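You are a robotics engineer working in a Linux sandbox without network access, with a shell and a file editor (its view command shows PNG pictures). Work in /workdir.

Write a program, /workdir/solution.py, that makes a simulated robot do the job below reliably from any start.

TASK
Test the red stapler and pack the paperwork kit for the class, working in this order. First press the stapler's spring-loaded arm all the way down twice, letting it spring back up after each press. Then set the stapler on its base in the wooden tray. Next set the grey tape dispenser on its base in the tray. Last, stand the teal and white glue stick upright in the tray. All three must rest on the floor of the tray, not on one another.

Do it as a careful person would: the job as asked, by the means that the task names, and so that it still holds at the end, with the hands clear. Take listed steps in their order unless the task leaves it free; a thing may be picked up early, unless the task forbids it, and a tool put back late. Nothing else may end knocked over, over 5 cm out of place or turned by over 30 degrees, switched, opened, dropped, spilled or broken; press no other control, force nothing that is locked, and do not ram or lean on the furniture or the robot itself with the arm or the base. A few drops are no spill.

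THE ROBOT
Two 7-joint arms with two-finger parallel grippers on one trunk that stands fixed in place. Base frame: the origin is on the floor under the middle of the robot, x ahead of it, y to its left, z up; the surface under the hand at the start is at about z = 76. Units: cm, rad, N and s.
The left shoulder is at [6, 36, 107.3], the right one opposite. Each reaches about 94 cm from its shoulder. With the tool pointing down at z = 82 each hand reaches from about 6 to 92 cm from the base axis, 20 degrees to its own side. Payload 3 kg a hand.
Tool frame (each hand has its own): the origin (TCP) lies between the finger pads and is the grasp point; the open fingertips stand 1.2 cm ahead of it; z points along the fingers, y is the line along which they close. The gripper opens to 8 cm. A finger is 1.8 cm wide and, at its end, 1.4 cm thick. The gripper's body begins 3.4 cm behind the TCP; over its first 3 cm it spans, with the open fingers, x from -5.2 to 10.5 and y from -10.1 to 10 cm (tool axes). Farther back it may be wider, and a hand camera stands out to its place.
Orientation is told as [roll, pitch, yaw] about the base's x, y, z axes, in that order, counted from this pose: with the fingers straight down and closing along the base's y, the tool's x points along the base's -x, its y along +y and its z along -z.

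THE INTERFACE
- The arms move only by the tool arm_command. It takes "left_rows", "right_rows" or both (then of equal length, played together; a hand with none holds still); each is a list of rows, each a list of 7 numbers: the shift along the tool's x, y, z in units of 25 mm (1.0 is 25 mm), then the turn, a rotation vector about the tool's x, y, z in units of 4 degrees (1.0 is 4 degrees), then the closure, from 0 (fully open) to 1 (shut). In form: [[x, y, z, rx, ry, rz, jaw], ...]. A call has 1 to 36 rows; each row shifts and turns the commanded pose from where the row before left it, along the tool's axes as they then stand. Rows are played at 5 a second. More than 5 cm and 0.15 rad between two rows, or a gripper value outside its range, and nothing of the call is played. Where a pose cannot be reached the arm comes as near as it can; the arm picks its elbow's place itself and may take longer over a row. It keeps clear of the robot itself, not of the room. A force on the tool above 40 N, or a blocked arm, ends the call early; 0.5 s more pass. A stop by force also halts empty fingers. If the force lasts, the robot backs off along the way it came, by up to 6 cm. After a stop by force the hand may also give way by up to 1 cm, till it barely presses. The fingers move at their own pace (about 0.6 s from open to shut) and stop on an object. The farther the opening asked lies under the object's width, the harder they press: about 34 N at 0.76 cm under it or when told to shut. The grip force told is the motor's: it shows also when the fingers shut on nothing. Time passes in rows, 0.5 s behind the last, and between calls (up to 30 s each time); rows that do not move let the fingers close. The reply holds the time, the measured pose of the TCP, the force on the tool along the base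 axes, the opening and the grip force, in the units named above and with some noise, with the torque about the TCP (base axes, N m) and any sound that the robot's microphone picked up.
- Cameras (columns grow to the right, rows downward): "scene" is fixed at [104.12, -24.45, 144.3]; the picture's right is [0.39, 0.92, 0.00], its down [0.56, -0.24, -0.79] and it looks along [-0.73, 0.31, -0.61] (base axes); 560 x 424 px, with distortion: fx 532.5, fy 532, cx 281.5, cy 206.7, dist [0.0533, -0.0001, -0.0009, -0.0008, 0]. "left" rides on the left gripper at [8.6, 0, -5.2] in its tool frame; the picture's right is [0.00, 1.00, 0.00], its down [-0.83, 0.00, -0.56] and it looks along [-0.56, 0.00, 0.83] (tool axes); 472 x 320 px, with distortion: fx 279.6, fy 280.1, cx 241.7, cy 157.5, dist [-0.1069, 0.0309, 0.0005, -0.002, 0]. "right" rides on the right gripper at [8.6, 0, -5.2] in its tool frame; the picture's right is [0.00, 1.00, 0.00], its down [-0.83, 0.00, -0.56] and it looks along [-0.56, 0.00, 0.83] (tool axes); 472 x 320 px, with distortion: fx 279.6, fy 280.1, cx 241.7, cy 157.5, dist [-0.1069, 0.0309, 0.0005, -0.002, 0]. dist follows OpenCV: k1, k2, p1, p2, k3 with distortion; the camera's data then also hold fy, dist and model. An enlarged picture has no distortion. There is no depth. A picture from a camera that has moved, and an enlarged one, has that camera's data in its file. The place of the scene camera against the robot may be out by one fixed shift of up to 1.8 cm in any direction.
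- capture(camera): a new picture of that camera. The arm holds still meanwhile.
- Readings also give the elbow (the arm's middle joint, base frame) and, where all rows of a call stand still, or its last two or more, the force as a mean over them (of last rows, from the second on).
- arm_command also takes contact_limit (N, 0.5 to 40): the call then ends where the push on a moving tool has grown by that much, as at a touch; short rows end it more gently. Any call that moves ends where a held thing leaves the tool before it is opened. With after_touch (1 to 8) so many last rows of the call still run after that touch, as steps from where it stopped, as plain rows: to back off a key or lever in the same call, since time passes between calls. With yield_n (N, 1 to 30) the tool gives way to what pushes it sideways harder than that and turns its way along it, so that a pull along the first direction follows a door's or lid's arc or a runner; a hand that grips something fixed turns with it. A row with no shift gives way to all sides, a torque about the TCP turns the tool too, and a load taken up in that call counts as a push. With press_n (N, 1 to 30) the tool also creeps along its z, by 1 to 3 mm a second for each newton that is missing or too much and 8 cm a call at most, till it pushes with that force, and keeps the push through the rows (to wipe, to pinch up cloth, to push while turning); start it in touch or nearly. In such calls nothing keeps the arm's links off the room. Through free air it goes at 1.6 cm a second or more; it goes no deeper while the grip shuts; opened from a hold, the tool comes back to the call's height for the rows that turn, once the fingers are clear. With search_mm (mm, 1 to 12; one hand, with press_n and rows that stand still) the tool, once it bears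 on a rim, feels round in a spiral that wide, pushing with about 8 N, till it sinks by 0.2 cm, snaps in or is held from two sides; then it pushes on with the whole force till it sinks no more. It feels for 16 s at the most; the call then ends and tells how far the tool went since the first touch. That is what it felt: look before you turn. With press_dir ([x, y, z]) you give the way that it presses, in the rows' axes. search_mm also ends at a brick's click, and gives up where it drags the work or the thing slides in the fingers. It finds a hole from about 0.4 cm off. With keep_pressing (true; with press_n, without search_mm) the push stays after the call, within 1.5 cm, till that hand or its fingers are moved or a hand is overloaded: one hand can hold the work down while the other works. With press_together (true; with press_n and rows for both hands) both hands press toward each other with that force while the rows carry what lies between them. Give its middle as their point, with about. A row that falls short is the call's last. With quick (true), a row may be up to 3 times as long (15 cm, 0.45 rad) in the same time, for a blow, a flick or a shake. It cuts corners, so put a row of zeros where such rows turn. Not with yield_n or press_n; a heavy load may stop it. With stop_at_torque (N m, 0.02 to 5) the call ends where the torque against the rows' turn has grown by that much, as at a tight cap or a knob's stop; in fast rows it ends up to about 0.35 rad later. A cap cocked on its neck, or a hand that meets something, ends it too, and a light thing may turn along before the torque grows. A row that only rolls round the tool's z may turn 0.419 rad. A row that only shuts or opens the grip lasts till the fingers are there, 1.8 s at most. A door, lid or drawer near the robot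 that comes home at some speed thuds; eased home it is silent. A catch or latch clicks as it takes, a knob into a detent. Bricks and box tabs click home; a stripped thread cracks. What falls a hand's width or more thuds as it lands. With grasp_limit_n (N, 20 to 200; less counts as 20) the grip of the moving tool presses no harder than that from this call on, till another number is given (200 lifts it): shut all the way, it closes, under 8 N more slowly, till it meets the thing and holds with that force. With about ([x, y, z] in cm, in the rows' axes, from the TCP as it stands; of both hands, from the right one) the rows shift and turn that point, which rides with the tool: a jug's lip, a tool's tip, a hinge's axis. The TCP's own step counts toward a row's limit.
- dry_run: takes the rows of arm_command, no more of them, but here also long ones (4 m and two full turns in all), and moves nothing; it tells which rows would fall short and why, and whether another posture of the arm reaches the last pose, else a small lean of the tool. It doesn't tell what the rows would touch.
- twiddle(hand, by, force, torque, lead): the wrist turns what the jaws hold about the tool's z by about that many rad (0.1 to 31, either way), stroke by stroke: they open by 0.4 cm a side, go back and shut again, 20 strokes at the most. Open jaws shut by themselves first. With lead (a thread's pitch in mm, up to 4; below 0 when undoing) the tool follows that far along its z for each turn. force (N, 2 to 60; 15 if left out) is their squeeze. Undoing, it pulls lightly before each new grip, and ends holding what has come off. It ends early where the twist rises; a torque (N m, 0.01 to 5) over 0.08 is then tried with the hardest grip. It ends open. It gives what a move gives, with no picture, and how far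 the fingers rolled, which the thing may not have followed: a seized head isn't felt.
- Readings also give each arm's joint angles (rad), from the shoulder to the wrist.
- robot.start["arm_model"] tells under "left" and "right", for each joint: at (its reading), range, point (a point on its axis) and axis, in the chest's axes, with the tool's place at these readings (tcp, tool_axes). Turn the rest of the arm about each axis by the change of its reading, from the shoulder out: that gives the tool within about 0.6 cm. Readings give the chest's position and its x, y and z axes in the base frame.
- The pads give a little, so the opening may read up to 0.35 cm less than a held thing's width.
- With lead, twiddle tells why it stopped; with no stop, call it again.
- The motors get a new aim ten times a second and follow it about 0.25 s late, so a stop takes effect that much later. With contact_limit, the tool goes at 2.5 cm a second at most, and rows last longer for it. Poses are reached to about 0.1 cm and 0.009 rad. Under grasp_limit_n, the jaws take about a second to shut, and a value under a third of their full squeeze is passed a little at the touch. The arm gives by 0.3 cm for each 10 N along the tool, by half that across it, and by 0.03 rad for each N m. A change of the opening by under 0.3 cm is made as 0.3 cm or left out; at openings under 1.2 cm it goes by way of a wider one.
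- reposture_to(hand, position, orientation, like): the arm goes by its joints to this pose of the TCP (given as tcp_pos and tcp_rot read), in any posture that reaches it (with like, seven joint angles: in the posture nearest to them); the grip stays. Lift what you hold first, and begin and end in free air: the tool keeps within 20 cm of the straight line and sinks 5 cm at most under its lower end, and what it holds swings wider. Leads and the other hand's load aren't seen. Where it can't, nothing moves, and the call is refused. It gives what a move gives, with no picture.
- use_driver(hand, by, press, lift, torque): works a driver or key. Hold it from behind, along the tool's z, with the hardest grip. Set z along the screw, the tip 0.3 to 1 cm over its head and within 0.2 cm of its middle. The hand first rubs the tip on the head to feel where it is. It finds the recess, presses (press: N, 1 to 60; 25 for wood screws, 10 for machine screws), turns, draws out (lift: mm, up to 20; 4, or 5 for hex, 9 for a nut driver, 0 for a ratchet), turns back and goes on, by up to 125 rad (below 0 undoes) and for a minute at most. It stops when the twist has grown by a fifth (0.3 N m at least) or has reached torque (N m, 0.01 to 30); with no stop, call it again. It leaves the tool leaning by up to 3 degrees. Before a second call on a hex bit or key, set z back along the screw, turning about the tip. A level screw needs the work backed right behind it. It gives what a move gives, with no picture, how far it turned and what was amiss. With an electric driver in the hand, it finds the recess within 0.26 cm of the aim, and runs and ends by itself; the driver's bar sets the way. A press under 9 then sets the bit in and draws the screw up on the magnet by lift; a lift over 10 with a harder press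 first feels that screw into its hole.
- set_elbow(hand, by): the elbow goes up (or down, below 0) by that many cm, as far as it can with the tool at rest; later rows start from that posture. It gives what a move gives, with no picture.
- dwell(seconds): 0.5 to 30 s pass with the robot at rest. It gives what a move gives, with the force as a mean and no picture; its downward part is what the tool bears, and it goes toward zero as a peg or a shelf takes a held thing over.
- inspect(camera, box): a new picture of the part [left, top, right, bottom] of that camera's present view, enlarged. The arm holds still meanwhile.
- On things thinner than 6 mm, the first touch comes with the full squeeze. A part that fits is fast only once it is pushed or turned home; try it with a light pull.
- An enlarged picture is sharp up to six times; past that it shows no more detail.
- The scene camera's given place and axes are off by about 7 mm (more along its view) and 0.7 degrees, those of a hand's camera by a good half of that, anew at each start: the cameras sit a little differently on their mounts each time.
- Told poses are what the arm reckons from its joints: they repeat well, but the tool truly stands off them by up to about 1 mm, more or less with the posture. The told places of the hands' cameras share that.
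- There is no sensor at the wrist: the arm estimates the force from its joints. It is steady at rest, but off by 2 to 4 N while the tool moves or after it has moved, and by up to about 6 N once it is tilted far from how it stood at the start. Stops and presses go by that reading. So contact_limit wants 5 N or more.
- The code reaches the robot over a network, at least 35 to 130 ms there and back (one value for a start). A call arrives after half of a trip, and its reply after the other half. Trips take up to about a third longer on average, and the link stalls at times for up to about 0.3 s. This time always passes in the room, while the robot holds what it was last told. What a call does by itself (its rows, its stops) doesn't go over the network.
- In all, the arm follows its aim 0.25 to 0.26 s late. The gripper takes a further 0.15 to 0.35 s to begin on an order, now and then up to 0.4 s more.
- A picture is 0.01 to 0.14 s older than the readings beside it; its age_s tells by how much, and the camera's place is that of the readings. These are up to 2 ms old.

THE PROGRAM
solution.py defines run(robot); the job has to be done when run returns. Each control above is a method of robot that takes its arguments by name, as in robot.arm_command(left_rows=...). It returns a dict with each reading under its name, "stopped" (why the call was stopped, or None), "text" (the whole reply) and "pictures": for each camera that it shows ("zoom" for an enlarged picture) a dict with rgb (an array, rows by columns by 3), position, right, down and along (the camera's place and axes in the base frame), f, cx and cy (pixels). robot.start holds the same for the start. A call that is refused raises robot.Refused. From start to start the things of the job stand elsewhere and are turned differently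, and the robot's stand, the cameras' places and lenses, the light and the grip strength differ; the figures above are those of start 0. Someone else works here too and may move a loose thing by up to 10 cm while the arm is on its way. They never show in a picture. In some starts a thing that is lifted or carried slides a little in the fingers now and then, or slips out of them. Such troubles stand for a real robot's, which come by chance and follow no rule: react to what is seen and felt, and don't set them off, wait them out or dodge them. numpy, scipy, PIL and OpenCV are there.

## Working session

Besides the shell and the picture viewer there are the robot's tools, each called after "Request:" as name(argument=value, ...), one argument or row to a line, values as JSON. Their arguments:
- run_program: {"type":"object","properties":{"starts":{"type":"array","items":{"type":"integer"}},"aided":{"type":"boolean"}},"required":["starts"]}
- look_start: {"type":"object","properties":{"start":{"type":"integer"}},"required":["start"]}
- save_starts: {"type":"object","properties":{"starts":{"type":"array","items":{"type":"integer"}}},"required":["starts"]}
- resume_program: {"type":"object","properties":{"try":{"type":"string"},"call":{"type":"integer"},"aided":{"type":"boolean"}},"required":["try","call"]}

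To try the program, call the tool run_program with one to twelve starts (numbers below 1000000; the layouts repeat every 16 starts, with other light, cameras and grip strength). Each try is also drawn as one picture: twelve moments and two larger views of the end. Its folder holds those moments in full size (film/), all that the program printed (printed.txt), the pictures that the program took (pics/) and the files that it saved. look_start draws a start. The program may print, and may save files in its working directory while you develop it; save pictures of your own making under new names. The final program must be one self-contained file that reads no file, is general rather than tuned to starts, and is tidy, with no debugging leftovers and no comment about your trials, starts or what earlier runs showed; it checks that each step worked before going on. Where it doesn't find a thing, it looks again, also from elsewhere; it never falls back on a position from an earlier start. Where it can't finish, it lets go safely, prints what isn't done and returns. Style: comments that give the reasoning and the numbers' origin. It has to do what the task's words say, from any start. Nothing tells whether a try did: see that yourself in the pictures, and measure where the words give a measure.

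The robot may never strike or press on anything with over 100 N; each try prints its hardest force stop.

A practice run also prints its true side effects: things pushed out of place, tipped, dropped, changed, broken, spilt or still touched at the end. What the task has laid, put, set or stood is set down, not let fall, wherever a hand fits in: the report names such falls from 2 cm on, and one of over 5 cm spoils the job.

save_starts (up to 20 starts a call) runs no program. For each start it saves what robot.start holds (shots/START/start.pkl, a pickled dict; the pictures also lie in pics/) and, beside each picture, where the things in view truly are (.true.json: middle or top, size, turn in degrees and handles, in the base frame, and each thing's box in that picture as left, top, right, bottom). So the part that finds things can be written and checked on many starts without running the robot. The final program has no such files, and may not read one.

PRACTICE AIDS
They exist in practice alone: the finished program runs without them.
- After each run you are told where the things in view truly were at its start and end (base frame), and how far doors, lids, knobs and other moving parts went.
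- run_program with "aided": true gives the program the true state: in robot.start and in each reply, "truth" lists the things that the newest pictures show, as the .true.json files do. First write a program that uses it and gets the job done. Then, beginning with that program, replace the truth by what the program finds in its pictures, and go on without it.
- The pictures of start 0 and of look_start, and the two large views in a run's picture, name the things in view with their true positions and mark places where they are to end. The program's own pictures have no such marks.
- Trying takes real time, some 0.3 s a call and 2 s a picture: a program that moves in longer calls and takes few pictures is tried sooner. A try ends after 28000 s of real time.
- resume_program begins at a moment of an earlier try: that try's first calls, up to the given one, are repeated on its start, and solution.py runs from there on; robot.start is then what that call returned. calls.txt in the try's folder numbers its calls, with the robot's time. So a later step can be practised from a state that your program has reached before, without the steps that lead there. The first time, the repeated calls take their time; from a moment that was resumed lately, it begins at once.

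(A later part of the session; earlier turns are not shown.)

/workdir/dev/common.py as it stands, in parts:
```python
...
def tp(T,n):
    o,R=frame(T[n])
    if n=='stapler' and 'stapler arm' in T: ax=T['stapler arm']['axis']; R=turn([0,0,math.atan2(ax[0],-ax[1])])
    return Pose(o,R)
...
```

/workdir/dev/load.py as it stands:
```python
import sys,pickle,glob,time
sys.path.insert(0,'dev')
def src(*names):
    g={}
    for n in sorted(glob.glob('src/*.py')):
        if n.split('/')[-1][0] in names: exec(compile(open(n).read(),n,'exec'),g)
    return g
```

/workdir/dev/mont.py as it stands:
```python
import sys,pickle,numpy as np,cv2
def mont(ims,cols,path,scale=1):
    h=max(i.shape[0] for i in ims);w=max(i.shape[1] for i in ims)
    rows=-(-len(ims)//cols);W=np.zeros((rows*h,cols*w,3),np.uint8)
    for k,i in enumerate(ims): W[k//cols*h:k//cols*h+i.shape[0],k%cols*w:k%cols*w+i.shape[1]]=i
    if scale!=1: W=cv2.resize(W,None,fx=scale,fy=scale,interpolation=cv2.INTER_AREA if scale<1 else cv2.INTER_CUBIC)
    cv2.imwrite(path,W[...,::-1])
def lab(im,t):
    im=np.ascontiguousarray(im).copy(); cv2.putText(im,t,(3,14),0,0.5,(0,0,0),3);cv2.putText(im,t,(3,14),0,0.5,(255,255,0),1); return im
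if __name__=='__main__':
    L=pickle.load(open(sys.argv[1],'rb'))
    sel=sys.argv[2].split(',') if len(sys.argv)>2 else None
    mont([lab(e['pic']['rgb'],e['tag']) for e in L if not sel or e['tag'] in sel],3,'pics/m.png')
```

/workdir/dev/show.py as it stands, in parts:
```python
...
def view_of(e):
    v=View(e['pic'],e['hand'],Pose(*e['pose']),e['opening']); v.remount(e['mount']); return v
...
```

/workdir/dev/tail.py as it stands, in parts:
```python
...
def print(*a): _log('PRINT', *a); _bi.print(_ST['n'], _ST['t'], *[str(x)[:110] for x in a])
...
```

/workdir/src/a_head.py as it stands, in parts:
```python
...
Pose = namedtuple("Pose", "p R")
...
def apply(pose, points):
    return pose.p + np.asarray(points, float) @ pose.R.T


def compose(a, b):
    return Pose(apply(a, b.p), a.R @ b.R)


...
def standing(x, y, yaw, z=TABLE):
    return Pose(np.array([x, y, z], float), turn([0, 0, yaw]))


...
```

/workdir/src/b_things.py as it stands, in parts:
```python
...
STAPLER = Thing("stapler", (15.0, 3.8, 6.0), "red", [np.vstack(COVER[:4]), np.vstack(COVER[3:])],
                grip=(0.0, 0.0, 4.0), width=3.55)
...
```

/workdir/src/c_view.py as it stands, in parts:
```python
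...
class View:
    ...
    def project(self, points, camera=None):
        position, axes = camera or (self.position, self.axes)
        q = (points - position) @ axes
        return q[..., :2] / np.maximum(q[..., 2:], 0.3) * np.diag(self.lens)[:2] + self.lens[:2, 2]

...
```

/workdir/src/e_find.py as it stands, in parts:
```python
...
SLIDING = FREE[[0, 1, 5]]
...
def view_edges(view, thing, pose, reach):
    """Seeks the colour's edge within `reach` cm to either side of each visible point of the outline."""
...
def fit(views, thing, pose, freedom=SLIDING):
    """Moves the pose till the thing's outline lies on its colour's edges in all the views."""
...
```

Request:
run_program(
  starts=[113,114,115,117,118,119],
  aided=true,
)

```text
start 113: the program ran to its end; ended at 398 s after 315 calls; force stops 0; side effects: glue tipped; glue stick was let fall 4 cm into its place; picture: runs/018_start113/film.png
truly, at the start (base frame, cm): stapler arm middle [54.5, 25.1, 80.1], turned to -0.0 degrees (shut 0.0, open 9.0); stapler middle [54.5, 25.2, 77.6], turned -109.0 degrees; tray top [57.7, -4.2, 76.6], turned 118.0 degrees; tape dispenser middle [50.5, -31.4, 79.6], turned -91.0 degrees; glue stick middle [63.6, 15.3, 80.8], turned -61.0 degrees; wooden project tray middle [57.7, -4.2, 77.4], turned 118.0 degrees; braided zip pull middle [77.4, -20.1, 76.4], turned 8.0 degrees; braided zip pull middle [77.4, -14.9, 76.4], turned -6.0 degrees; flip lid middle [86.8, -14.9, 80.9], turned to -0.0 degrees (shut 0.0, open 140.0); flip lid middle [88.2, -14.8, 80.9], turned to -0.0 degrees (shut 0.0, open 140.0); pale pink bead box middle [86.8, -15.0, 78.4], turned -85.0 degrees; bead jar lid middle [74.0, 50.0, 84.4], turned -90.0 degrees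; flip lid middle [89.5, -14.6, 80.9], turned to -0.0 degrees (shut 0.0, open 140.0); silver bead box middle [88.2, -15.0, 78.4], turned -87.0 degrees; flip lid middle [90.8, -14.7, 80.9], turned to -0.0 degrees (shut 0.0, open 140.0); peach bead box middle [89.5, -14.8, 78.4], turned -85.0 degrees
truly, at the end (base frame, cm): stapler arm middle [63.2, -4.6, 80.7], turned to -0.0 degrees (shut 0.0, open 9.0); stapler middle [63.1, -4.5, 78.2], turned -61.0 degrees; tape dispenser middle [55.7, -8.4, 80.2], turned -62.0 degrees; glue stick middle [66.0, 9.7, 77.3], turned -178.0 degrees; wooden project tray middle [57.7, -4.2, 77.4], turned 118.0 degrees; braided zip pull middle [77.4, -14.9, 76.4], turned -6.0 degrees; braided zip pull middle [77.4, -20.1, 76.4], turned 8.0 degrees; flip lid middle [86.8, -14.9, 80.9], turned to -0.0 degrees (shut 0.0, open 140.0); pale pink bead box middle [86.8, -15.0, 78.4], turned -85.0 degrees; flip lid middle [88.2, -14.8, 80.9], turned to -0.0 degrees (shut 0.0, open 140.0); silver bead box middle [88.2, -15.0, 78.4], turned -87.0 degrees; navy thread spool middle [91.8, -6.5, 78.6], turned 38.0 degrees; peach bead box middle [89.5, -14.8, 78.4], turned -85.0 degrees; navy thread spool middle [93.8, -2.8, 78.6], turned -90.0 degrees; pale pink bead box middle [90.9, -14.8, 78.4], turned -86.0 degrees; pattern handout middle [89.5, 17.7, 76.0], its own corners [[73.8, 26.9, 76.0], [75.6, 6.0, 76.3], [105.2, 8.4, 76.0], [103.4, 29.3, 76.0]], 100% lying open
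truly, parts that move: stapler arm turns from 0 (shut) to 9 (open) degrees: -0 at the start, -0 to 9 on the way, -0 at the end; flip lid turns from 0 (shut) to 140 (open) degrees: -0 at the start, -0 to -0 on the way, -0 at the end; flip lid turns from 0 (shut) to 140 (open) degrees: -0 at the start, -0 to -0 on the way, -0 at the end; flip lid turns from 0 (shut) to 140 (open) degrees: -0 at the start, -0 to -0 on the way, -0 at the end; flip lid turns from 0 (shut) to 140 (open) degrees: -0 at the start, -0 to -0 on the way, -0 at the end; flip lid turns from 0 (shut) to 140 (open) degrees: -0 at the start, -0 to -0 on the way, -0 at the end; purple lighter key slides from 0 (shut) to 5 (open) mm: -0 at the start, -0 to -0 on the way, -0 at the end
89 119.7 Setback: toppled (injected)
120 158.7 Setback: the hand touched something on its way to the glue stick
152 198.2 Setback: the hand touched something on its way to the glue stick
184 236.9 Setback: the hand touched something on its way to the glue stick
216 274.8 Setback: the hand touched something on its way to the glue stick
248 315.9 Setback: the hand touched something on its way to the glue stick
280 355.2 Setback: the hand touched something on its way to the glue stick
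313 395.9 Setback: the hand touched something on its way to the glue stick
315 398.4 Stopped, as the glue stick gave one setback after another. Not done: set the glue stick in the tray.

start 114: the program ran to its end; ended at 413 s after 332 calls; force stops 0; side effects: glue tipped; glue stick was let fall 4 cm into its place; picture: runs/018_start114/film.png
truly, at the start (base frame, cm): stapler arm middle [61.4, 29.0, 80.1], turned to -0.0 degrees (shut 0.0, open 9.0); stapler middle [61.5, 29.1, 77.6], turned -130.0 degrees; tray top [54.4, -1.3, 76.6], turned 59.0 degrees; tape dispenser middle [60.4, -25.9, 79.6], turned -111.0 degrees; glue stick middle [87.7, 10.5, 80.8], turned -179.0 degrees; wooden project tray middle [54.4, -1.3, 77.4], turned 59.0 degrees; braided zip pull middle [77.4, -10.1, 76.4], turned 8.0 degrees; braided zip pull middle [77.4, -4.9, 76.4], turned -6.0 degrees; flip lid middle [86.8, -4.9, 80.9], turned to -0.0 degrees (shut 0.0, open 140.0); flip lid middle [88.2, -4.8, 80.9], turned to -0.0 degrees (shut 0.0, open 140.0); pattern handout middle [89.5, 27.7, 76.0], its own corners [[73.8, 36.9, 76.0], [75.6, 16.0, 76.3], [105.2, 18.4, 76.0], [103.4, 39.3, 76.0]], 100% lying open; pale pink bead box middle [86.8, -5.0, 78.4], turned -85.0 degrees; receipt pad middle [79.0, -30.0, 76.4], turned -90.0 degrees; pattern handout middle [87.8, 40.4, 76.0], its own corners [[74.1, 52.3, 76.0], [72.0, 31.4, 76.0], [101.6, 28.6, 76.5], [103.6, 49.5, 76.0]], 100% lying open; flip lid middle [89.5, -4.6, 80.9], turned to -0.0 degrees (shut 0.0, open 140.0); silver bead box middle [88.2, -5.0, 78.4], turned -87.0 degrees
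truly, at the end (base frame, cm): stapler arm middle [48.8, -0.9, 80.7], turned to -0.0 degrees (shut 0.0, open 9.0); stapler middle [48.9, -0.8, 78.2], turned -121.0 degrees; tray top [54.4, -1.3, 76.6], turned 59.0 degrees; tape dispenser middle [56.1, -5.7, 80.2], turned -121.0 degrees; glue stick middle [85.3, 15.9, 77.3], turned -151.0 degrees; pattern handout middle [89.5, 27.7, 76.0], its own corners [[73.8, 36.9, 76.0], [75.6, 16.0, 76.3], [105.2, 18.4, 76.0], [103.4, 39.3, 76.0]], 100% lying open; pattern handout middle [87.8, 40.4, 76.0], its own corners [[74.1, 52.3, 76.0], [72.0, 31.4, 76.0], [101.6, 28.6, 76.5], [103.6, 49.5, 76.0]], 100% lying open; navy thread spool middle [93.8, 7.2, 78.6], turned -90.0 degrees; navy thread spool middle [91.8, 3.5, 78.6], turned 38.0 degrees; turquoise thread spool middle [97.7, 7.3, 78.6], turned -49.0 degrees; lighter middle [101.3, 14.5, 76.6], turned 47.0 degrees; purple lighter key middle [103.2, 17.6, 76.6], slid to -0.0 (shut 0.0, open 0.5); pale pink bead box middle [86.8, -5.0, 78.4], turned -85.0 degrees; silver bead box middle [88.2, -5.0, 78.4], turned -87.0 degrees; peach bead box middle [89.5, -4.8, 78.4], turned -85.0 degrees; braided zip pull middle [77.4, -4.9, 76.4], turned -6.0 degrees
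truly, parts that move: stapler arm turns from 0 (shut) to 9 (open) degrees: -0 at the start, -0 to 9 on the way, -0 at the end; flip lid turns from 0 (shut) to 140 (open) degrees: -0 at the start, -0 to -0 on the way, -0 at the end; flip lid turns from 0 (shut) to 140 (open) degrees: -0 at the start, -0 to -0 on the way, -0 at the end; flip lid turns from 0 (shut) to 140 (open) degrees: -0 at the start, -0 to -0 on the way, -0 at the end; flip lid turns from 0 (shut) to 140 (open) degrees: -0 at the start, -0 to -0 on the way, -0 at the end; purple lighter key slides from 0 (shut) to 5 (open) mm: -0 at the start, -0 to -0 on the way, -0 at the end; flip lid turns from 0 (shut) to 140 (open) degrees: -0 at the start, -0 to -0 on the way, -0 at the end; flip lid turns from 0 (shut) to 140 (open) degrees: -0 at the start, -0 to -0 on the way, -0 at the end
59 77.0 Setback: the tape dispenser is not where it was
115 143.7 Setback: toppled (injected)
144 179.3 Setback: the glue stick is not where it was
175 217.8 Setback: the glue stick is not where it was
206 257.0 Setback: the glue stick is not where it was
237 295.3 Setback: the glue stick is not where it was
268 334.6 Setback: the glue stick is not where it was
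299 373.6 Setback: the glue stick is not where it was
330 410.6 Setback: the glue stick is not where it was
332 413.1 Stopped, as the glue stick gave one setback after another. Not done: set the glue stick in the tray.

start 115: the program ran to its end; ended at 542 s after 456 calls; force stops 0; side effects: none; picture: runs/018_start115/film.png
truly, at the start (base frame, cm): stapler arm middle [48.9, 12.5, 80.1], turned to -0.0 degrees (shut 0.0, open 9.0); stapler middle [49.0, 12.6, 77.6], turned -114.0 degrees; tray top [50.9, -6.7, 76.6], turned -176.0 degrees; tape dispenser middle [52.5, -29.6, 79.6], turned -68.0 degrees; glue stick middle [66.8, 10.0, 80.8], turned 154.0 degrees; receipt pad middle [74.0, -35.0, 76.4], turned -90.0 degrees; braided zip pull middle [72.4, -15.1, 76.4], turned 8.0 degrees; braided zip pull middle [72.4, -9.9, 76.4], turned -6.0 degrees; wooden project tray middle [50.9, -6.7, 77.4], turned -176.0 degrees; flip lid middle [81.8, -9.9, 80.9], turned to -0.0 degrees (shut 0.0, open 140.0); flip lid middle [83.2, -9.8, 80.9], turned to -0.0 degrees (shut 0.0, open 140.0); bead jar lid middle [69.0, 55.0, 84.4], turned -90.0 degrees; pale pink bead box middle [81.8, -10.0, 78.4], turned -85.0 degrees; flip lid middle [84.5, -9.6, 80.9], turned to -0.0 degrees (shut 0.0, open 140.0); silver bead box middle [83.2, -10.0, 78.4], turned -87.0 degrees; flip lid middle [85.8, -9.7, 80.9], turned to -0.0 degrees (shut 0.0, open 140.0)
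truly, at the end (base frame, cm): stapler arm middle [47.9, -1.8, 80.7], turned to -0.0 degrees (shut 0.0, open 9.0); stapler middle [48.0, -1.8, 78.2], turned -175.0 degrees; tray top [50.9, -6.7, 76.6], turned -176.0 degrees; tape dispenser middle [48.7, -10.6, 80.2], turned -177.0 degrees; glue stick middle [59.3, -3.8, 81.4], turned -113.0 degrees; wooden project tray middle [50.9, -6.7, 77.4], turned -176.0 degrees; braided zip pull middle [72.4, -9.9, 76.4], turned -6.0 degrees; braided zip pull middle [72.4, -15.1, 76.4], turned 8.0 degrees; pale pink bead box middle [81.8, -10.0, 78.4], turned -85.0 degrees; navy thread spool middle [86.8, -1.5, 78.6], turned 38.0 degrees
truly, parts that move: stapler arm turns from 0 (shut) to 9 (open) degrees: -0 at the start, -0 to 9 on the way, -0 at the end; flip lid turns from 0 (shut) to 140 (open) degrees: -0 at the start, -0 to -0 on the way, -0 at the end; flip lid turns from 0 (shut) to 140 (open) degrees: -0 at the start, -0 to -0 on the way, -0 at the end; flip lid turns from 0 (shut) to 140 (open) degrees: -0 at the start, -0 to -0 on the way, -0 at the end; flip lid turns from 0 (shut) to 140 (open) degrees: -0 at the start, -0 to -0 on the way, -0 at the end; flip lid turns from 0 (shut) to 140 (open) degrees: -0 at the start, -0 to -0 on the way, -0 at the end
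86 117.2 Setback: toppled (injected)
137 180.4 Setback: the left hand fell short
189 242.4 Setback: the stapler is not where it was
227 284.7 Setback: the stapler is not where it was
265 326.7 Setback: the stapler is not where it was
303 370.1 Setback: the stapler is not where it was
341 412.7 Setback: the stapler is not where it was
379 455.9 Setback: the stapler is not where it was
417 498.2 Setback: the stapler is not where it was
456 542.1 Setback: the stapler is not where it was
456 542.1 Stopped, as the stapler gave one setback after another. Not done: clear the hands.

start 117: the program ran to its end; ended at 150 s after 118 calls; force stops 0; side effects: glue tipped; glue stick was let fall 4 cm into its place; picture: runs/018_start117/film.png
truly, at the start (base frame, cm): stapler arm middle [47.8, 28.5, 80.1], turned to -0.0 degrees (shut 0.0, open 9.0); stapler middle [47.9, 28.4, 77.6], turned 133.0 degrees; tray top [50.2, 6.3, 76.6], turned 106.0 degrees; tape dispenser middle [50.2, -19.1, 79.6], turned -108.0 degrees; glue stick middle [65.9, 6.2, 80.8], turned 76.0 degrees; braided zip pull middle [72.4, -10.1, 76.4], turned 8.0 degrees; braided zip pull middle [72.4, -4.9, 76.4], turned -6.0 degrees; flip lid middle [81.8, -4.9, 80.9], turned to -0.0 degrees (shut 0.0, open 140.0); flip lid middle [83.2, -4.8, 80.9], turned to -0.0 degrees (shut 0.0, open 140.0); flip lid middle [84.5, -4.6, 80.9], turned to -0.0 degrees (shut 0.0, open 140.0); pale pink bead box middle [81.8, -5.0, 78.4], turned -85.0 degrees; flip lid middle [85.8, -4.7, 80.9], turned to -0.0 degrees (shut 0.0, open 140.0); silver bead box middle [83.2, -5.0, 78.4], turned -87.0 degrees; peach bead box middle [84.5, -4.8, 78.4], turned -85.0 degrees; wooden project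 tray middle [50.2, 6.3, 77.4], turned 106.0 degrees; pale pink bead box middle [85.9, -4.8, 78.4], turned -86.0 degrees
truly, at the end (base frame, cm): stapler arm middle [54.0, 10.5, 80.7], turned to -0.0 degrees (shut 0.0, open 9.0); stapler middle [54.1, 10.3, 78.2], turned 106.0 degrees; tray top [50.2, 6.3, 76.6], turned 106.0 degrees; tape dispenser middle [45.8, 7.9, 80.2], turned -74.0 degrees; glue stick middle [71.0, 3.3, 77.3], turned 60.0 degrees; wooden project tray middle [50.2, 6.3, 77.4], turned 106.0 degrees; braided zip pull middle [72.4, -4.9, 76.4], turned -6.0 degrees; braided zip pull middle [72.4, -10.1, 76.4], turned 8.0 degrees; flip lid middle [81.8, -4.9, 80.9], turned to -0.0 degrees (shut 0.0, open 140.0); pattern handout middle [84.5, 27.7, 76.0], its own corners [[68.8, 36.9, 76.0], [70.6, 16.0, 76.3], [100.2, 18.4, 76.0], [98.4, 39.3, 76.0]], 100% lying open; flip lid middle [83.2, -4.8, 80.9], turned to -0.0 degrees (shut 0.0, open 140.0); navy thread spool middle [86.8, 3.5, 78.6], turned 38.0 degrees; pale pink bead box middle [81.8, -5.0, 78.4], turned -85.0 degrees
truly, parts that move: stapler arm turns from 0 (shut) to 9 (open) degrees: -0 at the start, -0 to 9 on the way, -0 at the end; flip lid turns from 0 (shut) to 140 (open) degrees: -0 at the start, -0 to -0 on the way, -0 at the end; flip lid turns from 0 (shut) to 140 (open) degrees: -0 at the start, -0 to -0 on the way, -0 at the end; flip lid turns from 0 (shut) to 140 (open) degrees: -0 at the start, -0 to -0 on the way, -0 at the end; flip lid turns from 0 (shut) to 140 (open) degrees: -0 at the start, -0 to -0 on the way, -0 at the end
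96 128.0 Setback: toppled (injected)
118 149.6 Stopped, as the glue stick can't be brought into the tray. Not done: set the glue stick in the tray.

start 118: the program ran to its end; ended at 145 s after 113 calls; force stops 0; side effects: glue tipped; glue stick was let fall 4 cm into its place; picture: runs/018_start118/film.png
truly, at the start (base frame, cm): stapler arm middle [57.0, 32.3, 80.1], turned to -0.0 degrees (shut 0.0, open 9.0); stapler middle [56.9, 32.4, 77.6], turned -31.0 degrees; tray top [55.0, -1.9, 76.6], turned 154.0 degrees; tape dispenser middle [51.1, -32.4, 79.6], turned -163.0 degrees; glue stick middle [76.8, 3.1, 80.8], turned 106.0 degrees; braided zip pull middle [77.4, -15.1, 76.4], turned 8.0 degrees; braided zip pull middle [77.4, -9.9, 76.4], turned -6.0 degrees; wooden project tray middle [55.0, -1.9, 77.4], turned 154.0 degrees; flip lid middle [86.8, -9.9, 80.9], turned to -0.0 degrees (shut 0.0, open 140.0); flip lid middle [88.2, -9.8, 80.9], turned to -0.0 degrees (shut 0.0, open 140.0); bead jar lid middle [74.0, 55.0, 84.4], turned -90.0 degrees; receipt pad middle [79.0, -35.0, 76.4], turned -90.0 degrees; pale pink bead box middle [86.8, -10.0, 78.4], turned -85.0 degrees; flip lid middle [89.5, -9.6, 80.9], turned to -0.0 degrees (shut 0.0, open 140.0); silver bead box middle [88.2, -10.0, 78.4], turned -87.0 degrees; flip lid middle [90.8, -9.7, 80.9], turned to -0.0 degrees (shut 0.0, open 140.0)
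truly, at the end (base frame, cm): stapler arm middle [59.6, 1.2, 80.7], turned to -0.0 degrees (shut 0.0, open 9.0); stapler middle [59.4, 1.3, 78.2], turned -26.0 degrees; tape dispenser middle [56.4, -6.7, 80.2], turned 154.0 degrees; glue stick middle [79.8, -1.9, 77.3], turned 33.0 degrees; wooden project tray middle [55.0, -1.9, 77.4], turned 154.0 degrees; braided zip pull middle [77.4, -15.1, 76.4], turned 8.0 degrees; braided zip pull middle [77.4, -9.9, 76.4], turned -6.0 degrees; bead jar lid middle [74.0, 55.0, 84.4], turned -90.0 degrees; flip lid middle [86.8, -9.9, 80.9], turned to -0.0 degrees (shut 0.0, open 140.0); flip lid middle [88.2, -9.8, 80.9], turned to -0.0 degrees (shut 0.0, open 140.0); bead jar middle [74.0, 55.0, 80.4], turned -90.0 degrees; pale pink bead box middle [86.8, -10.0, 78.4], turned -85.0 degrees; flip lid middle [89.5, -9.6, 80.9], turned to -0.0 degrees (shut 0.0, open 140.0); silver bead box middle [88.2, -10.0, 78.4], turned -87.0 degrees; flip lid middle [90.8, -9.7, 80.9], turned to -0.0 degrees (shut 0.0, open 140.0); peach bead box middle [89.5, -9.8, 78.4], turned -85.0 degrees
truly, parts that move: stapler arm turns from 0 (shut) to 9 (open) degrees: -0 at the start, -0 to 9 on the way, -0 at the end; flip lid turns from 0 (shut) to 140 (open) degrees: -0 at the start, -0 to -0 on the way, -0 at the end; flip lid turns from 0 (shut) to 140 (open) degrees: -0 at the start, -0 to -0 on the way, -0 at the end; flip lid turns from 0 (shut) to 140 (open) degrees: -0 at the start, -0 to -0 on the way, -0 at the end; flip lid turns from 0 (shut) to 140 (open) degrees: -0 at the start, -0 to -0 on the way, -0 at the end
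89 117.7 Setback: toppled (injected)
113 144.4 Stopped, as the glue stick can't be brought into the tray. Not done: set the glue stick in the tray.

start 119: the program ran to its end; ended at 272 s after 215 calls; force stops 0; side effects: none; picture: runs/018_start119/film.png
truly, at the start (base frame, cm): stapler arm middle [53.5, 29.8, 80.1], turned to -0.0 degrees (shut 0.0, open 9.0); stapler middle [53.4, 29.9, 77.6], turned -62.0 degrees; tray top [53.7, 4.0, 76.6], turned 25.0 degrees; tape dispenser middle [44.9, -43.6, 79.7], turned -124.0 degrees; glue stick middle [61.7, -21.0, 80.8], turned 76.0 degrees; wooden project tray middle [53.7, 4.0, 77.4], turned 25.0 degrees; braided zip pull middle [72.4, -20.1, 76.4], turned 8.0 degrees; braided zip pull middle [72.4, -14.9, 76.4], turned -6.0 degrees; bead jar lid middle [69.0, 50.0, 84.4], turned -90.0 degrees; flip lid middle [81.8, -14.9, 80.9], turned to -0.0 degrees (shut 0.0, open 140.0); receipt pad middle [74.0, -40.0, 76.4], turned -90.0 degrees; flip lid middle [83.2, -14.8, 80.9], turned to -0.0 degrees (shut 0.0, open 140.0); flip lid middle [84.5, -14.6, 80.9], turned to -0.0 degrees (shut 0.0, open 140.0); pale pink bead box middle [81.8, -15.0, 78.4], turned -85.0 degrees; bead jar middle [69.0, 50.0, 80.4], turned -90.0 degrees; flip lid middle [85.8, -14.7, 80.9], turned to -0.0 degrees (shut 0.0, open 140.0)
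truly, at the end (base frame, cm): stapler arm middle [54.2, 9.3, 80.7], turned to -0.0 degrees (shut 0.0, open 9.0); stapler middle [54.3, 9.3, 78.2], turned -154.0 degrees; tray top [53.7, 4.0, 76.6], turned 25.0 degrees; tape dispenser middle [57.5, 1.4, 80.2], turned -155.0 degrees; glue stick middle [47.8, -3.6, 81.4], turned -5.0 degrees; bead jar middle [69.0, 50.0, 80.4], turned -90.0 degrees; receipt pad middle [74.0, -40.0, 76.4], turned -90.0 degrees
truly, parts that move: stapler arm turns from 0 (shut) to 9 (open) degrees: -0 at the start, -0 to 9 on the way, -0 at the end; flip lid turns from 0 (shut) to 140 (open) degrees: -0 at the start, -0 to -0 on the way, -0 at the end; flip lid turns from 0 (shut) to 140 (open) degrees: -0 at the start, -0 to -0 on the way, -0 at the end; flip lid turns from 0 (shut) to 140 (open) degrees: -0 at the start, -0 to -0 on the way, -0 at the end; flip lid turns from 0 (shut) to 140 (open) degrees: -0 at the start, -0 to -0 on the way, -0 at the end
60 80.2 Setback: the tape dispenser is not where it was
121 159.2 Setback: toppled (injected)
171 224.4 Setback: the right hand fell short
174 227.3 Setback: the right hand fell short
177 229.8 Setback: the right hand fell short
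180 232.5 Setback: the right hand fell short
183 235.0 Setback: the right hand fell short
215 271.6 Done: the stapler is tested and the kit is packed.
```

```bash
cd /workdir && for s in 113 114; do echo "== $s"; sed -n '/INJECT/,$p' runs/018_start$s/trace.txt | grep -v -E "find|locate (tray|tape|stapler)|inspect|recover" | head -14 | cut -c1-200; done; for s in 115 119;  do echo "== $s"; sed -n '/INJECT/,$p' runs/018_start$s/trace.txt | grep -v -E "find|check_tray|check_hold|inspect|recover|locate tray" | head -44 | cut -c1-200; done; for s in 117 118; do echo "== $s"; sed -n '/INJECT/,$p' runs/018_start$s/trace.txt | grep -v -E "find|locate (tray|tape|stapler)|inspect|recover" | head -8 | cut -c1-200; done
```

```text
== 113
89 119.7 TEXT INJECT topple [63.51 15.22 77.02]
89 119.7 PRINT Setback: toppled (injected)
101 130.5   locate glue stick 0.87 (3.00) [65.53 14.16 77.17] tilt 90 up [ 0.08 -1.    0.  ] err [-0.1  -0.37 -0.13] 0
112 143.5 > pack glue stick
114 148.5 > pick left glue stick [66.09  6.89 77.72 -1.49  0.7 ]
116 153.3   fit confirm glue stick 0.96 (1.00) shift 0.26 err [-0.08 -0.2  -0.13] 0
118 155.2   fit confirm glue stick 0.98 (1.00) shift 0.07 err [-0.07 -0.13 -0.13] 0
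119 157.6 HINGE 1.7
119 157.6 feel True dz [ 0.07 -2.12  2.53] [1.0, -0.1, 2.1]
120 158.7 feel True dz [ 0.08 -2.13  2.53] [1.4, 0.8, 1.4]
120 158.7 PRINT Setback: the hand touched something on its way to the glue stick
122 161.4 HINGE -0.0
122 161.4 TEXT left hand out of reach, approached as far as the arm can: row 4 (row 4: the arm is stretched; short by 0.7 cm and 0.0 rad)
124 162.9 TEXT left hand out of reach, approached as far as the arm can: row 1 (row 1: the arm is stretched; short by 1.7 cm and 0.0 rad)
== 114
115 143.7 TEXT INJECT topple [87.8  10.54 76.93]
115 143.7 PRINT Setback: toppled (injected)
125 152.8 TEXT left hand would fall short: row 2 (row 2: the arm is stretched; short by 2.6 cm and 0.227 rad; no clear posture reaches the last pose from here; it does with the tool turned by [0.035, 
125 152.8   locate glue stick 0.91 (2.00) [86.89 11.23 77.17] tilt 90 up [-0.41  0.91 -0.  ] err [-0.38 -0.24 -0.13] 0
136 165.8 > pack glue stick
138 170.4 > pick left glue stick [83.92 17.9  77.72 -1.15 -0.4 ]
140 175.0   fit confirm glue stick 0.67 (1.00) shift 0.55 err [-0.25 -0.15 -0.13] 0
142 176.2   fit confirm glue stick 0.71 (1.00) shift 0.16 err [-0.19 -0.11 -0.13] 0
143 179.3 feel False dz [ 0.01 -0.05  0.02] [2.6, -0.1, -0.7]
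144 179.3   fit confirm glue stick 0.38 (0.89) shift 2.20 err [ 0.69 -1.94 -0.13] 0
144 179.3 PRINT Setback: the glue stick is not where it was
156 190.7   locate glue stick 0.91 (3.00) [87.16 11.36 77.17] tilt 90 up [-0.45  0.9  -0.  ] err [-0.3  -0.2  -0.13] 0
167 204.5 > pack glue stick
169 209.8 > pick left glue stick [83.91 17.9  77.72 -1.11 -0.4 ]
== 115
86 117.2 TEXT INJECT topple [66.75 10.07 77.03]
86 117.2 PRINT Setback: toppled (injected)
98 127.0   locate glue stick 0.92 (3.00) [66.07 10.8  77.17] tilt 90 up [-0.49  0.87  0.  ] err [-0.12  0.03 -0.13] 0
109 139.6   locate tape dispenser 0.73 (3.00) [ 48.68 -10.6   76.6 ] tilt 0 up [0. 0. 1.] err [-0.02 -0.   -0.  ] 1
109 139.6   locate stapler 0.87 (3.00) [47.97 -3.34 76.67] tilt 22 up [-0.04  0.37  0.93] err [ 0.11 -0.74 -0.05] -2
109 139.6 > pack glue stick
111 143.9 > pick left glue stick [62.47 17.16 77.72 -1.06 -0.4 ]
113 146.9   fit confirm glue stick 0.94 (1.00) shift 0.31 err [-0.1   0.25 -0.13] 0
115 148.1   fit confirm glue stick 0.92 (1.00) shift 0.05 err [-0.13  0.22 -0.13] 0
116 151.4 feel False dz [ 0.05 -0.03 -0.02] [-0.1, 0.9, 0.1]
117 151.4   fit confirm glue stick 0.92 (1.00) shift 0.25 err [-0.19  0.44 -0.13] 0
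119 154.2 > carry
120 156.0 HELD glue stick [-2.3  -0.07  1.53] tilt 90 [81.4, 84.8] 2.4
122 159.2 SLID glue stick [-2.28 -0.02  1.55] tilt 60 [81.2, 89.0] 2.4
124 162.4 SLID glue stick [-2.28  0.    1.53] tilt 30 [81.0, 91.1] 2.4
126 165.6 SLID glue stick [-2.32  0.02  1.49] tilt 0 [81.0, 90.7] 2.4
127 165.6 SEEN-SLIDE [-0.95 -0.04  0.62] [ 0.   -1.96 -0.  ] err [-0.33 -0.31 -0.84] 0
131 168.0 > set_down [60.   -3.41 84.98  0.6   1.2 ]
132 173.2 feel False dz [-0.06  0.01 -0.11] [1.1, -4.1, -0.6]
133 174.6 feel True dz [-0.02  0.01  0.7 ] [1.5, -4.1, 0.1]
133 174.6 > let_go
136 179.3 TEXT left hand out of reach, approached as far as the arm can: row 3 (row 3: the arm is stretched; short by 3.0 cm and 0.0 rad)
137 180.4 TEXT left hand out of reach, approached as far as the arm can: row 1 (row 1: the arm is stretched; short by 2.8 cm and 0.0 rad)
137 180.4 PRINT Setback: the left hand fell short
139 182.1 TEXT left hand out of reach, approached as far as the arm can: row 1 (row 1: the arm is stretched; short by 1.3 cm and 0.0 rad)
141 183.9 TEXT left hand out of reach, approached as far as the arm can: row 1 (row 1: the arm is stretched; short by 1.3 cm and 0.0 rad)
151 197.1   locate glue stick 0.92 (3.00) [59.36 -3.81 76.6 ] tilt 0 up [0. 0. 1.] err [ 0.06 -0.01  0.05] 0
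161 207.2   locate tape dispenser 0.74 (3.00) [ 48.72 -10.64  76.6 ] tilt 0 up [0. 0. 1.] err [ 0.02 -0.04 -0.  ] 1
161 207.2   locate glue stick 0.87 (3.00) [59.42 -3.79 76.6 ] tilt 0 up [0. 0. 1.] err [0.12 0.01 0.05] 0
161 207.2 > pack glue stick
171 217.8   locate tape dispenser 0.73 (3.00) [ 48.72 -10.59  76.6 ] tilt 0 up [0. 0. 1.] err [ 0.02  0.01 -0.  ] 1
171 217.8   locate glue stick 0.86 (3.00) [59.46 -3.75 76.6 ] tilt 0 up [0. 0. 1.] err [0.16 0.05 0.05] 0
171 217.8 > pack stapler
172 217.8 > pick right stapler [47.83 -1.85 80.38  0.02 -0.03]
174 222.9   fit confirm stapler 0.91 (1.00) shift 0.26 err [ 0.26 -0.85 -0.05] -3
176 224.3   fit confirm stapler 0.88 (0.93) shift 0.22 err [ 0.22 -0.97 -0.05] -2
177 227.7 feel False dz [0.04 0.05 0.  ] [1.1, -0.2, 1.2]
178 227.7   fit confirm stapler 0.72 (0.38) shift 0.44 err [ 0.18 -0.81 -0.05] -0
180 230.6 > carry
181 232.2 HELD stapler [ 0.31 -0.03  2.28] tilt 1 [81.2, 84.5] 3.6
184 233.5 > set_down [48.22 -1.97 80.66  0.06  0.  ]
185 238.4 HINGE 1.1
185 238.4 feel True dz [-0.01  0.13  0.33] [1.2, -0.3, 2.4]
185 238.4 > let_go
== 119
121 159.2 TEXT INJECT topple [ 61.61 -20.99  76.97]
121 159.2 PRINT Setback: toppled (injected)
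133 171.2   locate glue stick 0.89 (3.00) [ 61.07 -20.03  77.17] tilt 90 up [-0.25  0.97  0.  ] err [-0.16  0.06 -0.13] 0
144 184.6   locate tape dispenser 0.80 (2.88) [57.54  1.21 76.6 ] tilt 0 up [0. 0. 1.] err [ 0.04 -0.19 -0.  ] 1
144 184.6   locate stapler 0.89 (3.00) [54.18  9.15 76.6 ] tilt 0 up [0. 0. 1.] err [-0.12 -0.15 -0.  ] -0
144 184.6 > pack glue stick
146 188.8 > pick right glue stick [ 59.22 -12.97  77.72   1.83   0.7 ]
148 192.8   fit confirm glue stick 0.97 (1.00) shift 0.24 err [-0.07 -0.   -0.13] 0
150 194.2   fit confirm glue stick 0.98 (1.00) shift 0.10 err [-0.    0.02 -0.13] 0
151 197.4 feel False dz [ 0.07 -0.02  0.07] [-5.7, -2.1, -2.2]
152 197.4   fit confirm glue stick 0.79 (0.57) shift 0.10 err [-0.04  0.01 -0.13] 0
154 200.1 > carry
155 202.2 HELD glue stick [1.52 0.1  2.01] tilt 90 [81.6, 85.0] 2.36
157 205.0 SLID glue stick [ 1.63 -0.01  2.05] tilt 60 [81.5, 89.2] 2.36
159 207.9 SLID glue stick [1.59 0.03 1.97] tilt 30 [81.3, 91.4] 2.36
161 211.2 SLID glue stick [ 1.54 -0.07  1.94] tilt 0 [81.4, 91.1] 2.36
162 211.2 > set_down [47.28 -3.66 83.9   0.44 -0.87]
163 216.3 feel True dz [ 0.05 -0.06  0.63] [-3.3, -2.6, 0.8]
163 216.3 > let_go
167 220.4   fit confirm glue stick 0.92 (1.00) shift 0.58 err [-0.41 -0.07  0.05] 0
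170 223.6 TEXT right hand out of reach, approached as far as the arm can: row 1 (row 1: joint 1 at its end (1 is at the shoulder); short by 0.4 cm and 0.0 rad)
171 224.4 TEXT right hand out of reach, approached as far as the arm can: row 1 (row 1: joint 1 at its end (1 is at the shoulder); short by 3.8 cm and 0.07 rad)
171 224.4 PRINT Setback: the right hand fell short
173 226.1 TEXT right hand out of reach, approached as far as the arm can: row 1 (row 1: joint 1 at its end (1 is at the shoulder); short by 3.5 cm and 0.07 rad)
174 227.3 TEXT right hand out of reach, approached as far as the arm can: row 2 (row 2: joint 1, 4 at its end (1 is at the shoulder); short by 3.1 cm and 0.052 rad)
174 227.3 PRINT Setback: the right hand fell short
176 229.0 TEXT right hand out of reach, approached as far as the arm can: row 1 (row 1: joint 1, 4 at its end (1 is at the shoulder); short by 3.1 cm and 0.052 rad)
177 229.8 TEXT right hand out of reach, approached as far as the arm can: row 1 (row 1: joint 1, 4 at its end (1 is at the shoulder); short by 3.4 cm and 0.07 rad)
177 229.8 PRINT Setback: the right hand fell short
179 231.7 TEXT right hand out of reach, approached as far as the arm can: row 1 (row 1: joint 1, 4 at its end (1 is at the shoulder); short by 3.3 cm and 0.052 rad)
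180 232.5 TEXT right hand out of reach, approached as far as the arm can: row 1 (row 1: joint 1, 4 at its end (1 is at the shoulder); short by 3.2 cm and 0.052 rad)
180 232.5 PRINT Setback: the right hand fell short
182 234.1 TEXT right hand out of reach, approached as far as the arm can: row 1 (row 1: joint 1, 4 at its end (1 is at the shoulder); short by 3.1 cm and 0.052 rad)
183 235.0 TEXT right hand out of reach, approached as far as the arm can: row 1 (row 1: joint 1, 4 at its end (1 is at the shoulder); short by 3.4 cm and 0.07 rad)
183 235.0 PRINT Setback: the right hand fell short
204 257.1   locate tape dispenser 0.81 (3.00) [57.5   1.33 76.6 ] tilt 0 up [0. 0. 1.] err [-0.   -0.07 -0.  ] -0
204 257.1   locate stapler 0.89 (3.00) [54.18  9.17 76.6 ] tilt 0 up [0. 0. 1.] err [-0.12 -0.13 -0.  ] -0
204 257.1   locate glue stick 0.95 (3.00) [47.64 -3.82 76.6 ] tilt 0 up [0. 0. 1.] err [-0.16 -0.22  0.05] 0
214 268.0   locate tape dispenser 0.82 (2.98) [57.49  1.34 76.6 ] tilt 0 up [0. 0. 1.] err [-0.01 -0.06 -0.  ] 0
214 268.0   locate stapler 0.85 (3.00) [54.14  9.17 76.6 ] tilt 0 up [0. 0. 1.] err [-0.16 -0.13 -0.  ] -0
214 268.0   locate glue stick 0.95 (3.00) [47.64 -3.84 76.6 ] tilt 0 up [0. 0. 1.] err [-0.16 -0.24  0.05] 0
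215 271.6 PRINT Done: the stapler is tested and the kit is packed.
215 271.6 END cpu 13.6 {'stapler': ([54.3, 9.3, 78.2], 0), 'tape dispenser': ([57.5, 1.4, 80.2], 0), 'glue stick': ([47.8, -3.6, 81.4], 0), 'wooden project tray': ([53.7, 4.0, 77.4], 0)}
== 117
96 128.0 TEXT INJECT topple [65.84  5.86 76.99]
96 128.0 PRINT Setback: toppled (injected)
108 139.3   locate glue stick 0.87 (3.00) [66.4   4.48 77.17] tilt 90 up [ 0.92 -0.4   0.  ] err [-0.16 -0.77 -0.13] 0
118 149.6 > pack glue stick
118 149.6 PRINT Stopped, as the glue stick can't be brought into the tray. Not done: set the glue stick in the tray.
118 149.6 END cpu 8.9 {'stapler': ([54.1, 10.3, 78.2], 0), 'tape dispenser': ([45.8, 7.9, 80.2], 0), 'glue stick': ([71.0, 3.3, 77.3], 90), 'wooden project tray': ([50.2, 6.3, 77.4], 0)}
== 118
89 117.7 TEXT INJECT topple [76.83  3.05 76.95]
89 117.7 PRINT Setback: toppled (injected)
91 120.3 TEXT left hand out of reach, approached as far as the arm can: row 2 (row 2: the arm is stretched; short by 1.0 cm and 0.017 rad)
93 122.1 TEXT left hand out of reach, approached as far as the arm can: row 2 (row 2: the arm is stretched; short by 1.0 cm and 0.017 rad)
102 129.7   locate glue stick 0.86 (3.00) [78.6   2.73 77.17] tilt 90 up [ 0.39 -0.92  0.  ] err [ 0.68  0.16 -0.13] 0
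113 144.4 > pack glue stick
113 144.4 PRINT Stopped, as the glue stick can't be brought into the tray. Not done: set the glue stick in the tray.
113 144.4 END cpu 9.9 {'stapler': ([59.4, 1.3, 78.2], 0), 'tape dispenser': ([56.4, -6.7, 80.2], 0), 'glue stick': ([79.8, -1.9, 77.3], 90), 'wooden project tray': ([55.0, -1.9, 77.4], 0)}
```

```bash
cd /workdir && awk '$1>=185 && $1<=228' runs/018_start115/trace.txt | grep -v -E "find|check_hold" | cut -c1-170; python3 dev/show.py 018_start115:102:st 018_start115:105:st 018_start115:108:st 018_start115:189:st 2>&1 | tail -3; python3 - <<'E'
import pickle
L=pickle.load(open('/workdir/runs/018_start115/log.pkl','rb')); print([(e['n'],e['tag']) for e in L if 98<e['n']<112 or 185<e['n']<192])
E
```

```text
185 238.4 HINGE 1.1
185 238.4 feel True dz [-0.01  0.13  0.33] [1.2, -0.3, 2.4]
185 238.4 > let_go
186 239.6 HINGE -0.0
189 242.4   fit confirm stapler 0.93 (1.00) shift 1.67 err [-0.09  0.13  0.29] -0
189 242.4 PRINT Setback: the stapler is not where it was
189 242.4 > recover stapler
199 249.5   locate stapler 0.89 (3.00) [48.26 -3.31 76.83] tilt 22 up [-0.05  0.37  0.93] err [ 0.18 -0.71  0.11] -3
199 249.5 > inspect
209 259.7   locate tape dispenser 0.71 (3.00) [ 48.74 -10.61  76.6 ] tilt 0 up [0. 0. 1.] err [ 0.04 -0.01 -0.  ] 1
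209 259.7   locate stapler 0.88 (3.00) [48.28 -3.41 76.82] tilt 24 up [-0.05  0.4   0.91] err [ 0.2  -0.77  0.08] -3
209 259.7   locate glue stick 0.88 (3.00) [59.47 -3.78 76.6 ] tilt 0 up [0. 0. 1.] err [0.17 0.02 0.05] 0
209 259.7   locate tray 0.78 (1.67) [51.07 -6.57 76.  ] tilt 0 up [0. 0. 1.] err [0.17 0.13 0.  ] 0
209 259.7 > pack stapler
210 259.7 > pick right stapler [48.08 -1.8  80.48  0.04 -0.03]
212 265.0   fit confirm stapler 0.92 (1.00) shift 0.19 err [ 0.29 -0.82  0.08] -3
214 266.4   fit confirm stapler 0.90 (0.94) shift 0.18 err [ 0.25 -0.91  0.08] -3
215 270.1 feel True dz [-0.03 -0.05 -0.01] [0.9, -0.2, 2.5]
216 270.1   fit confirm stapler 0.71 (0.38) shift 0.48 err [ 0.28 -0.73  0.08] -1
218 273.1 > carry
219 274.7 HELD stapler [0.2  0.05 2.29] tilt 0 [81.1, 84.3] 3.6
220 274.7   fit check_tray tray 0.00 (0.00) shift 0.00 err [0.17 0.12 0.  ] 0
222 275.9   fit check_tray tray 0.00 (0.00) shift 0.00 err [0.17 0.13 0.  ] 0
222 275.9 > set_down [48.01 -1.99 80.59  0.06 -0.  ]
223 280.9 feel True dz [0.05 0.03 0.42] [1.3, -1.2, 1.3]
223 280.9 > let_go
227 284.7   fit confirm stapler 0.93 (1.00) shift 2.03 err [-0.07  0.14  0.34] 0
227 284.7 PRINT Setback: the stapler is not where it was
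227 284.7 > recover stapler
    L=pickle.load(open('runs/'+d+'/log.pkl','rb')); return [e for e in L if e['n']==n][0]
                                                           ~~~~~~~~~~~~~~~~~~~~~~~~~~~^^^
IndexError: list index out of range
[(103, 'look_round'), (106, 'look_round'), (109, 'look_round'), (189, 'confirm')]
```

```bash
cd /workdir && python3 dev/show.py 018_start115:103:st 018_start115:106:st 018_start115:109:st 018_start115:189:st
```

```text
(no output)
```

View /workdir/pics/m.png

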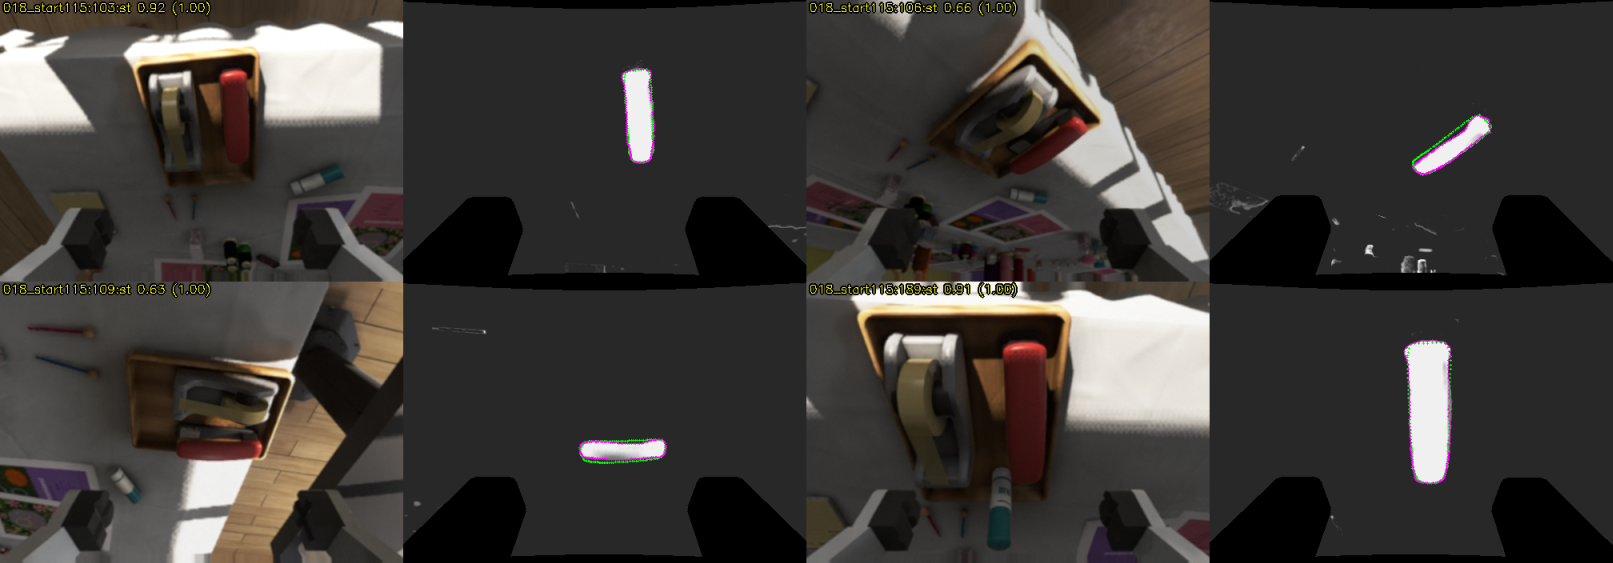

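```bash
cd /workdir && cat > dev/t19.py <<'E'
# gather edge points of the red cover with true poses
from show import *
import glob,os
D=[]
for d in sorted(glob.glob('runs/009_*')+glob.glob('runs/01[0378]_*')):
    if not os.path.exists(d+'/log.pkl'): continue
    L=pickle.load(open(d+'/log.pkl','rb')); mount={e['hand']:e['mount'] for e in L}; k=0
    for e in L:
        T=e['truth']
        if 'stapler' not in T or T['stapler']['tilt']>0 or T.get('stapler arm',{}).get('now',0)>.3: continue
        if e['tag']=='look_round':
            k+=1
            if k>6: continue
        v=view_of({**e,'mount':mount[e['hand']]}); p=tp(T,'stapler'); s=fit([v],STAPLER,p,.15*SLIDING)
        if s.score<.5 or s.shown<.3: continue
        f=view_edges(v,STAPLER,s.pose,.8); ok=f.strength>.7
        if ok.sum()<30: continue
        q=f.points+f.pull*f.gap[:,None]/(f.pull**2).sum(1,keepdims=True)
        D.append(dict(tag=e['tag'],cam=(v.position,v.axes,v.lens),pose=tuple(p),uv=v.project(q[ok])[::2],pixel=f.pixel[ok][::2]))
pickle.dump(D,open('/tmp/cover.pkl','wb')); import collections; print(len(D),collections.Counter(d['tag'] for d in D))
E
time python3 dev/t19.py
cat > dev/t20.py <<'E'
from common import *
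D=pickle.load(open('/tmp/cover.pkl','rb'))[::2]
S0=np.array(((-6.8,0.55,4.4,5.0),(-6.2,1.55,4.2,5.9),(-5.0,1.8,4.2,6.1),(-2.5,1.8,4.1,6.15),(0.5,1.8,3.7,5.75),(3.5,1.8,3.3,5.2),(6.2,1.75,2.8,4.6),(7.15,1.4,2.9,3.95)))
P0=np.array([.9,.15,.35,.85,.7,.5,.93])
def parts(x):
    S=x[:32].reshape(8,4); p=x[32:]; prof=((p[0],0),(1,p[1]),(1,p[2]),(p[3],p[4]),(p[5],p[6]),(0,1))
    C=np.array([[[X,s*a*h,lo+u*(hi-lo)] for a,u in prof for s in(-1,1)] for X,h,lo,hi in S]); return [C[:4].reshape(-1,3),C[3:].reshape(-1,3)]
def res(P,d,m):
    pos,ax,K=d['cam']; pose=compose(Pose(*d['pose']),standing(m[0],m[1],m[2],0)); out=[]
    for part in P:
        q=(apply(pose,part)-pos)@ax; uv=q[:,:2]/np.maximum(q[:,2:],.3)*np.diag(K)[:2]+K[:2,2]; c=uv[cv2.convexHull(uv.astype(np.float32),returnPoints=False).ravel()]
        s=np.roll(c,-1,0)-c; n=np.c_[s[:,1],-s[:,0]]/(np.linalg.norm(s,axis=1,keepdims=True)+1e-9); out.append((d['uv']@n.T-(c*n).sum(1)).max(1))
    return np.min(out,0)*d['pixel']/np.hypot(.06,1.0*d['pixel'])
x0=np.r_[S0.ravel(),P0]; x=x0.copy(); sp=np.r_[np.tile([.1,.3,.5,.3],8),[.15]*7]; sp[0]=sp[28]=sp[4]=sp[24]=.4
M=np.zeros((len(D),3))
for it in range(5):
    P=parts(x)
    for i,d in enumerate(D): M[i]=least_squares(lambda m:np.r_[res(P,d,m)/3,m/[.1,.1,.01]],M[i],loss='soft_l1',f_scale=.4,max_nfev=3).x
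    def f(x): P=parts(x); return np.concatenate([res(P,d,m) for d,m in zip(D,M)]+[(x-x0)/sp*3])
    r0=np.sqrt(np.mean(f(x)**2)); x=least_squares(f,x,loss='cauchy',f_scale=1.5,max_nfev=4,diff_step=3e-3).x; print(it,r0,np.sqrt(np.mean(f(x)**2)),flush=True)
print(x[:32].reshape(8,4),x[32:],M.mean(0))
E
time python3 dev/t20.py
```

```text
726 Counter({'confirm': 406, 'look_round': 124, 'survey': 99, 'check_hold': 97})
0 1.0573776817747602 0.9416768964533869
1 0.8963533918049803 0.8830678510091741
2 0.8824358160385931 0.8812171103510597
3 0.8827806092768739 0.8801415550812238
4 0.8812909334802456 0.8818772302947805
[[-6.76  0.8   4.48  5.54]
 [-6.29  1.47  4.43  5.78]
 [-5.68  1.65  4.33  5.74]
 [-2.54  1.79  4.13  5.81]
 [ 0.51  1.76  3.65  5.59]
 [ 3.5   1.74  3.23  4.96]
 [ 6.77  1.65  2.46  4.23]
 [ 7.16  0.88  2.91  3.94]] [0.84 0.23 0.56 0.98 0.67 0.66 0.93] [ 0.01 -0.05  0.  ]
real	1m15.187s
user	1m15.381s
sys	0m1.230s

real	0m44.825s
user	0m47.441s
sys	0m0.196s
```

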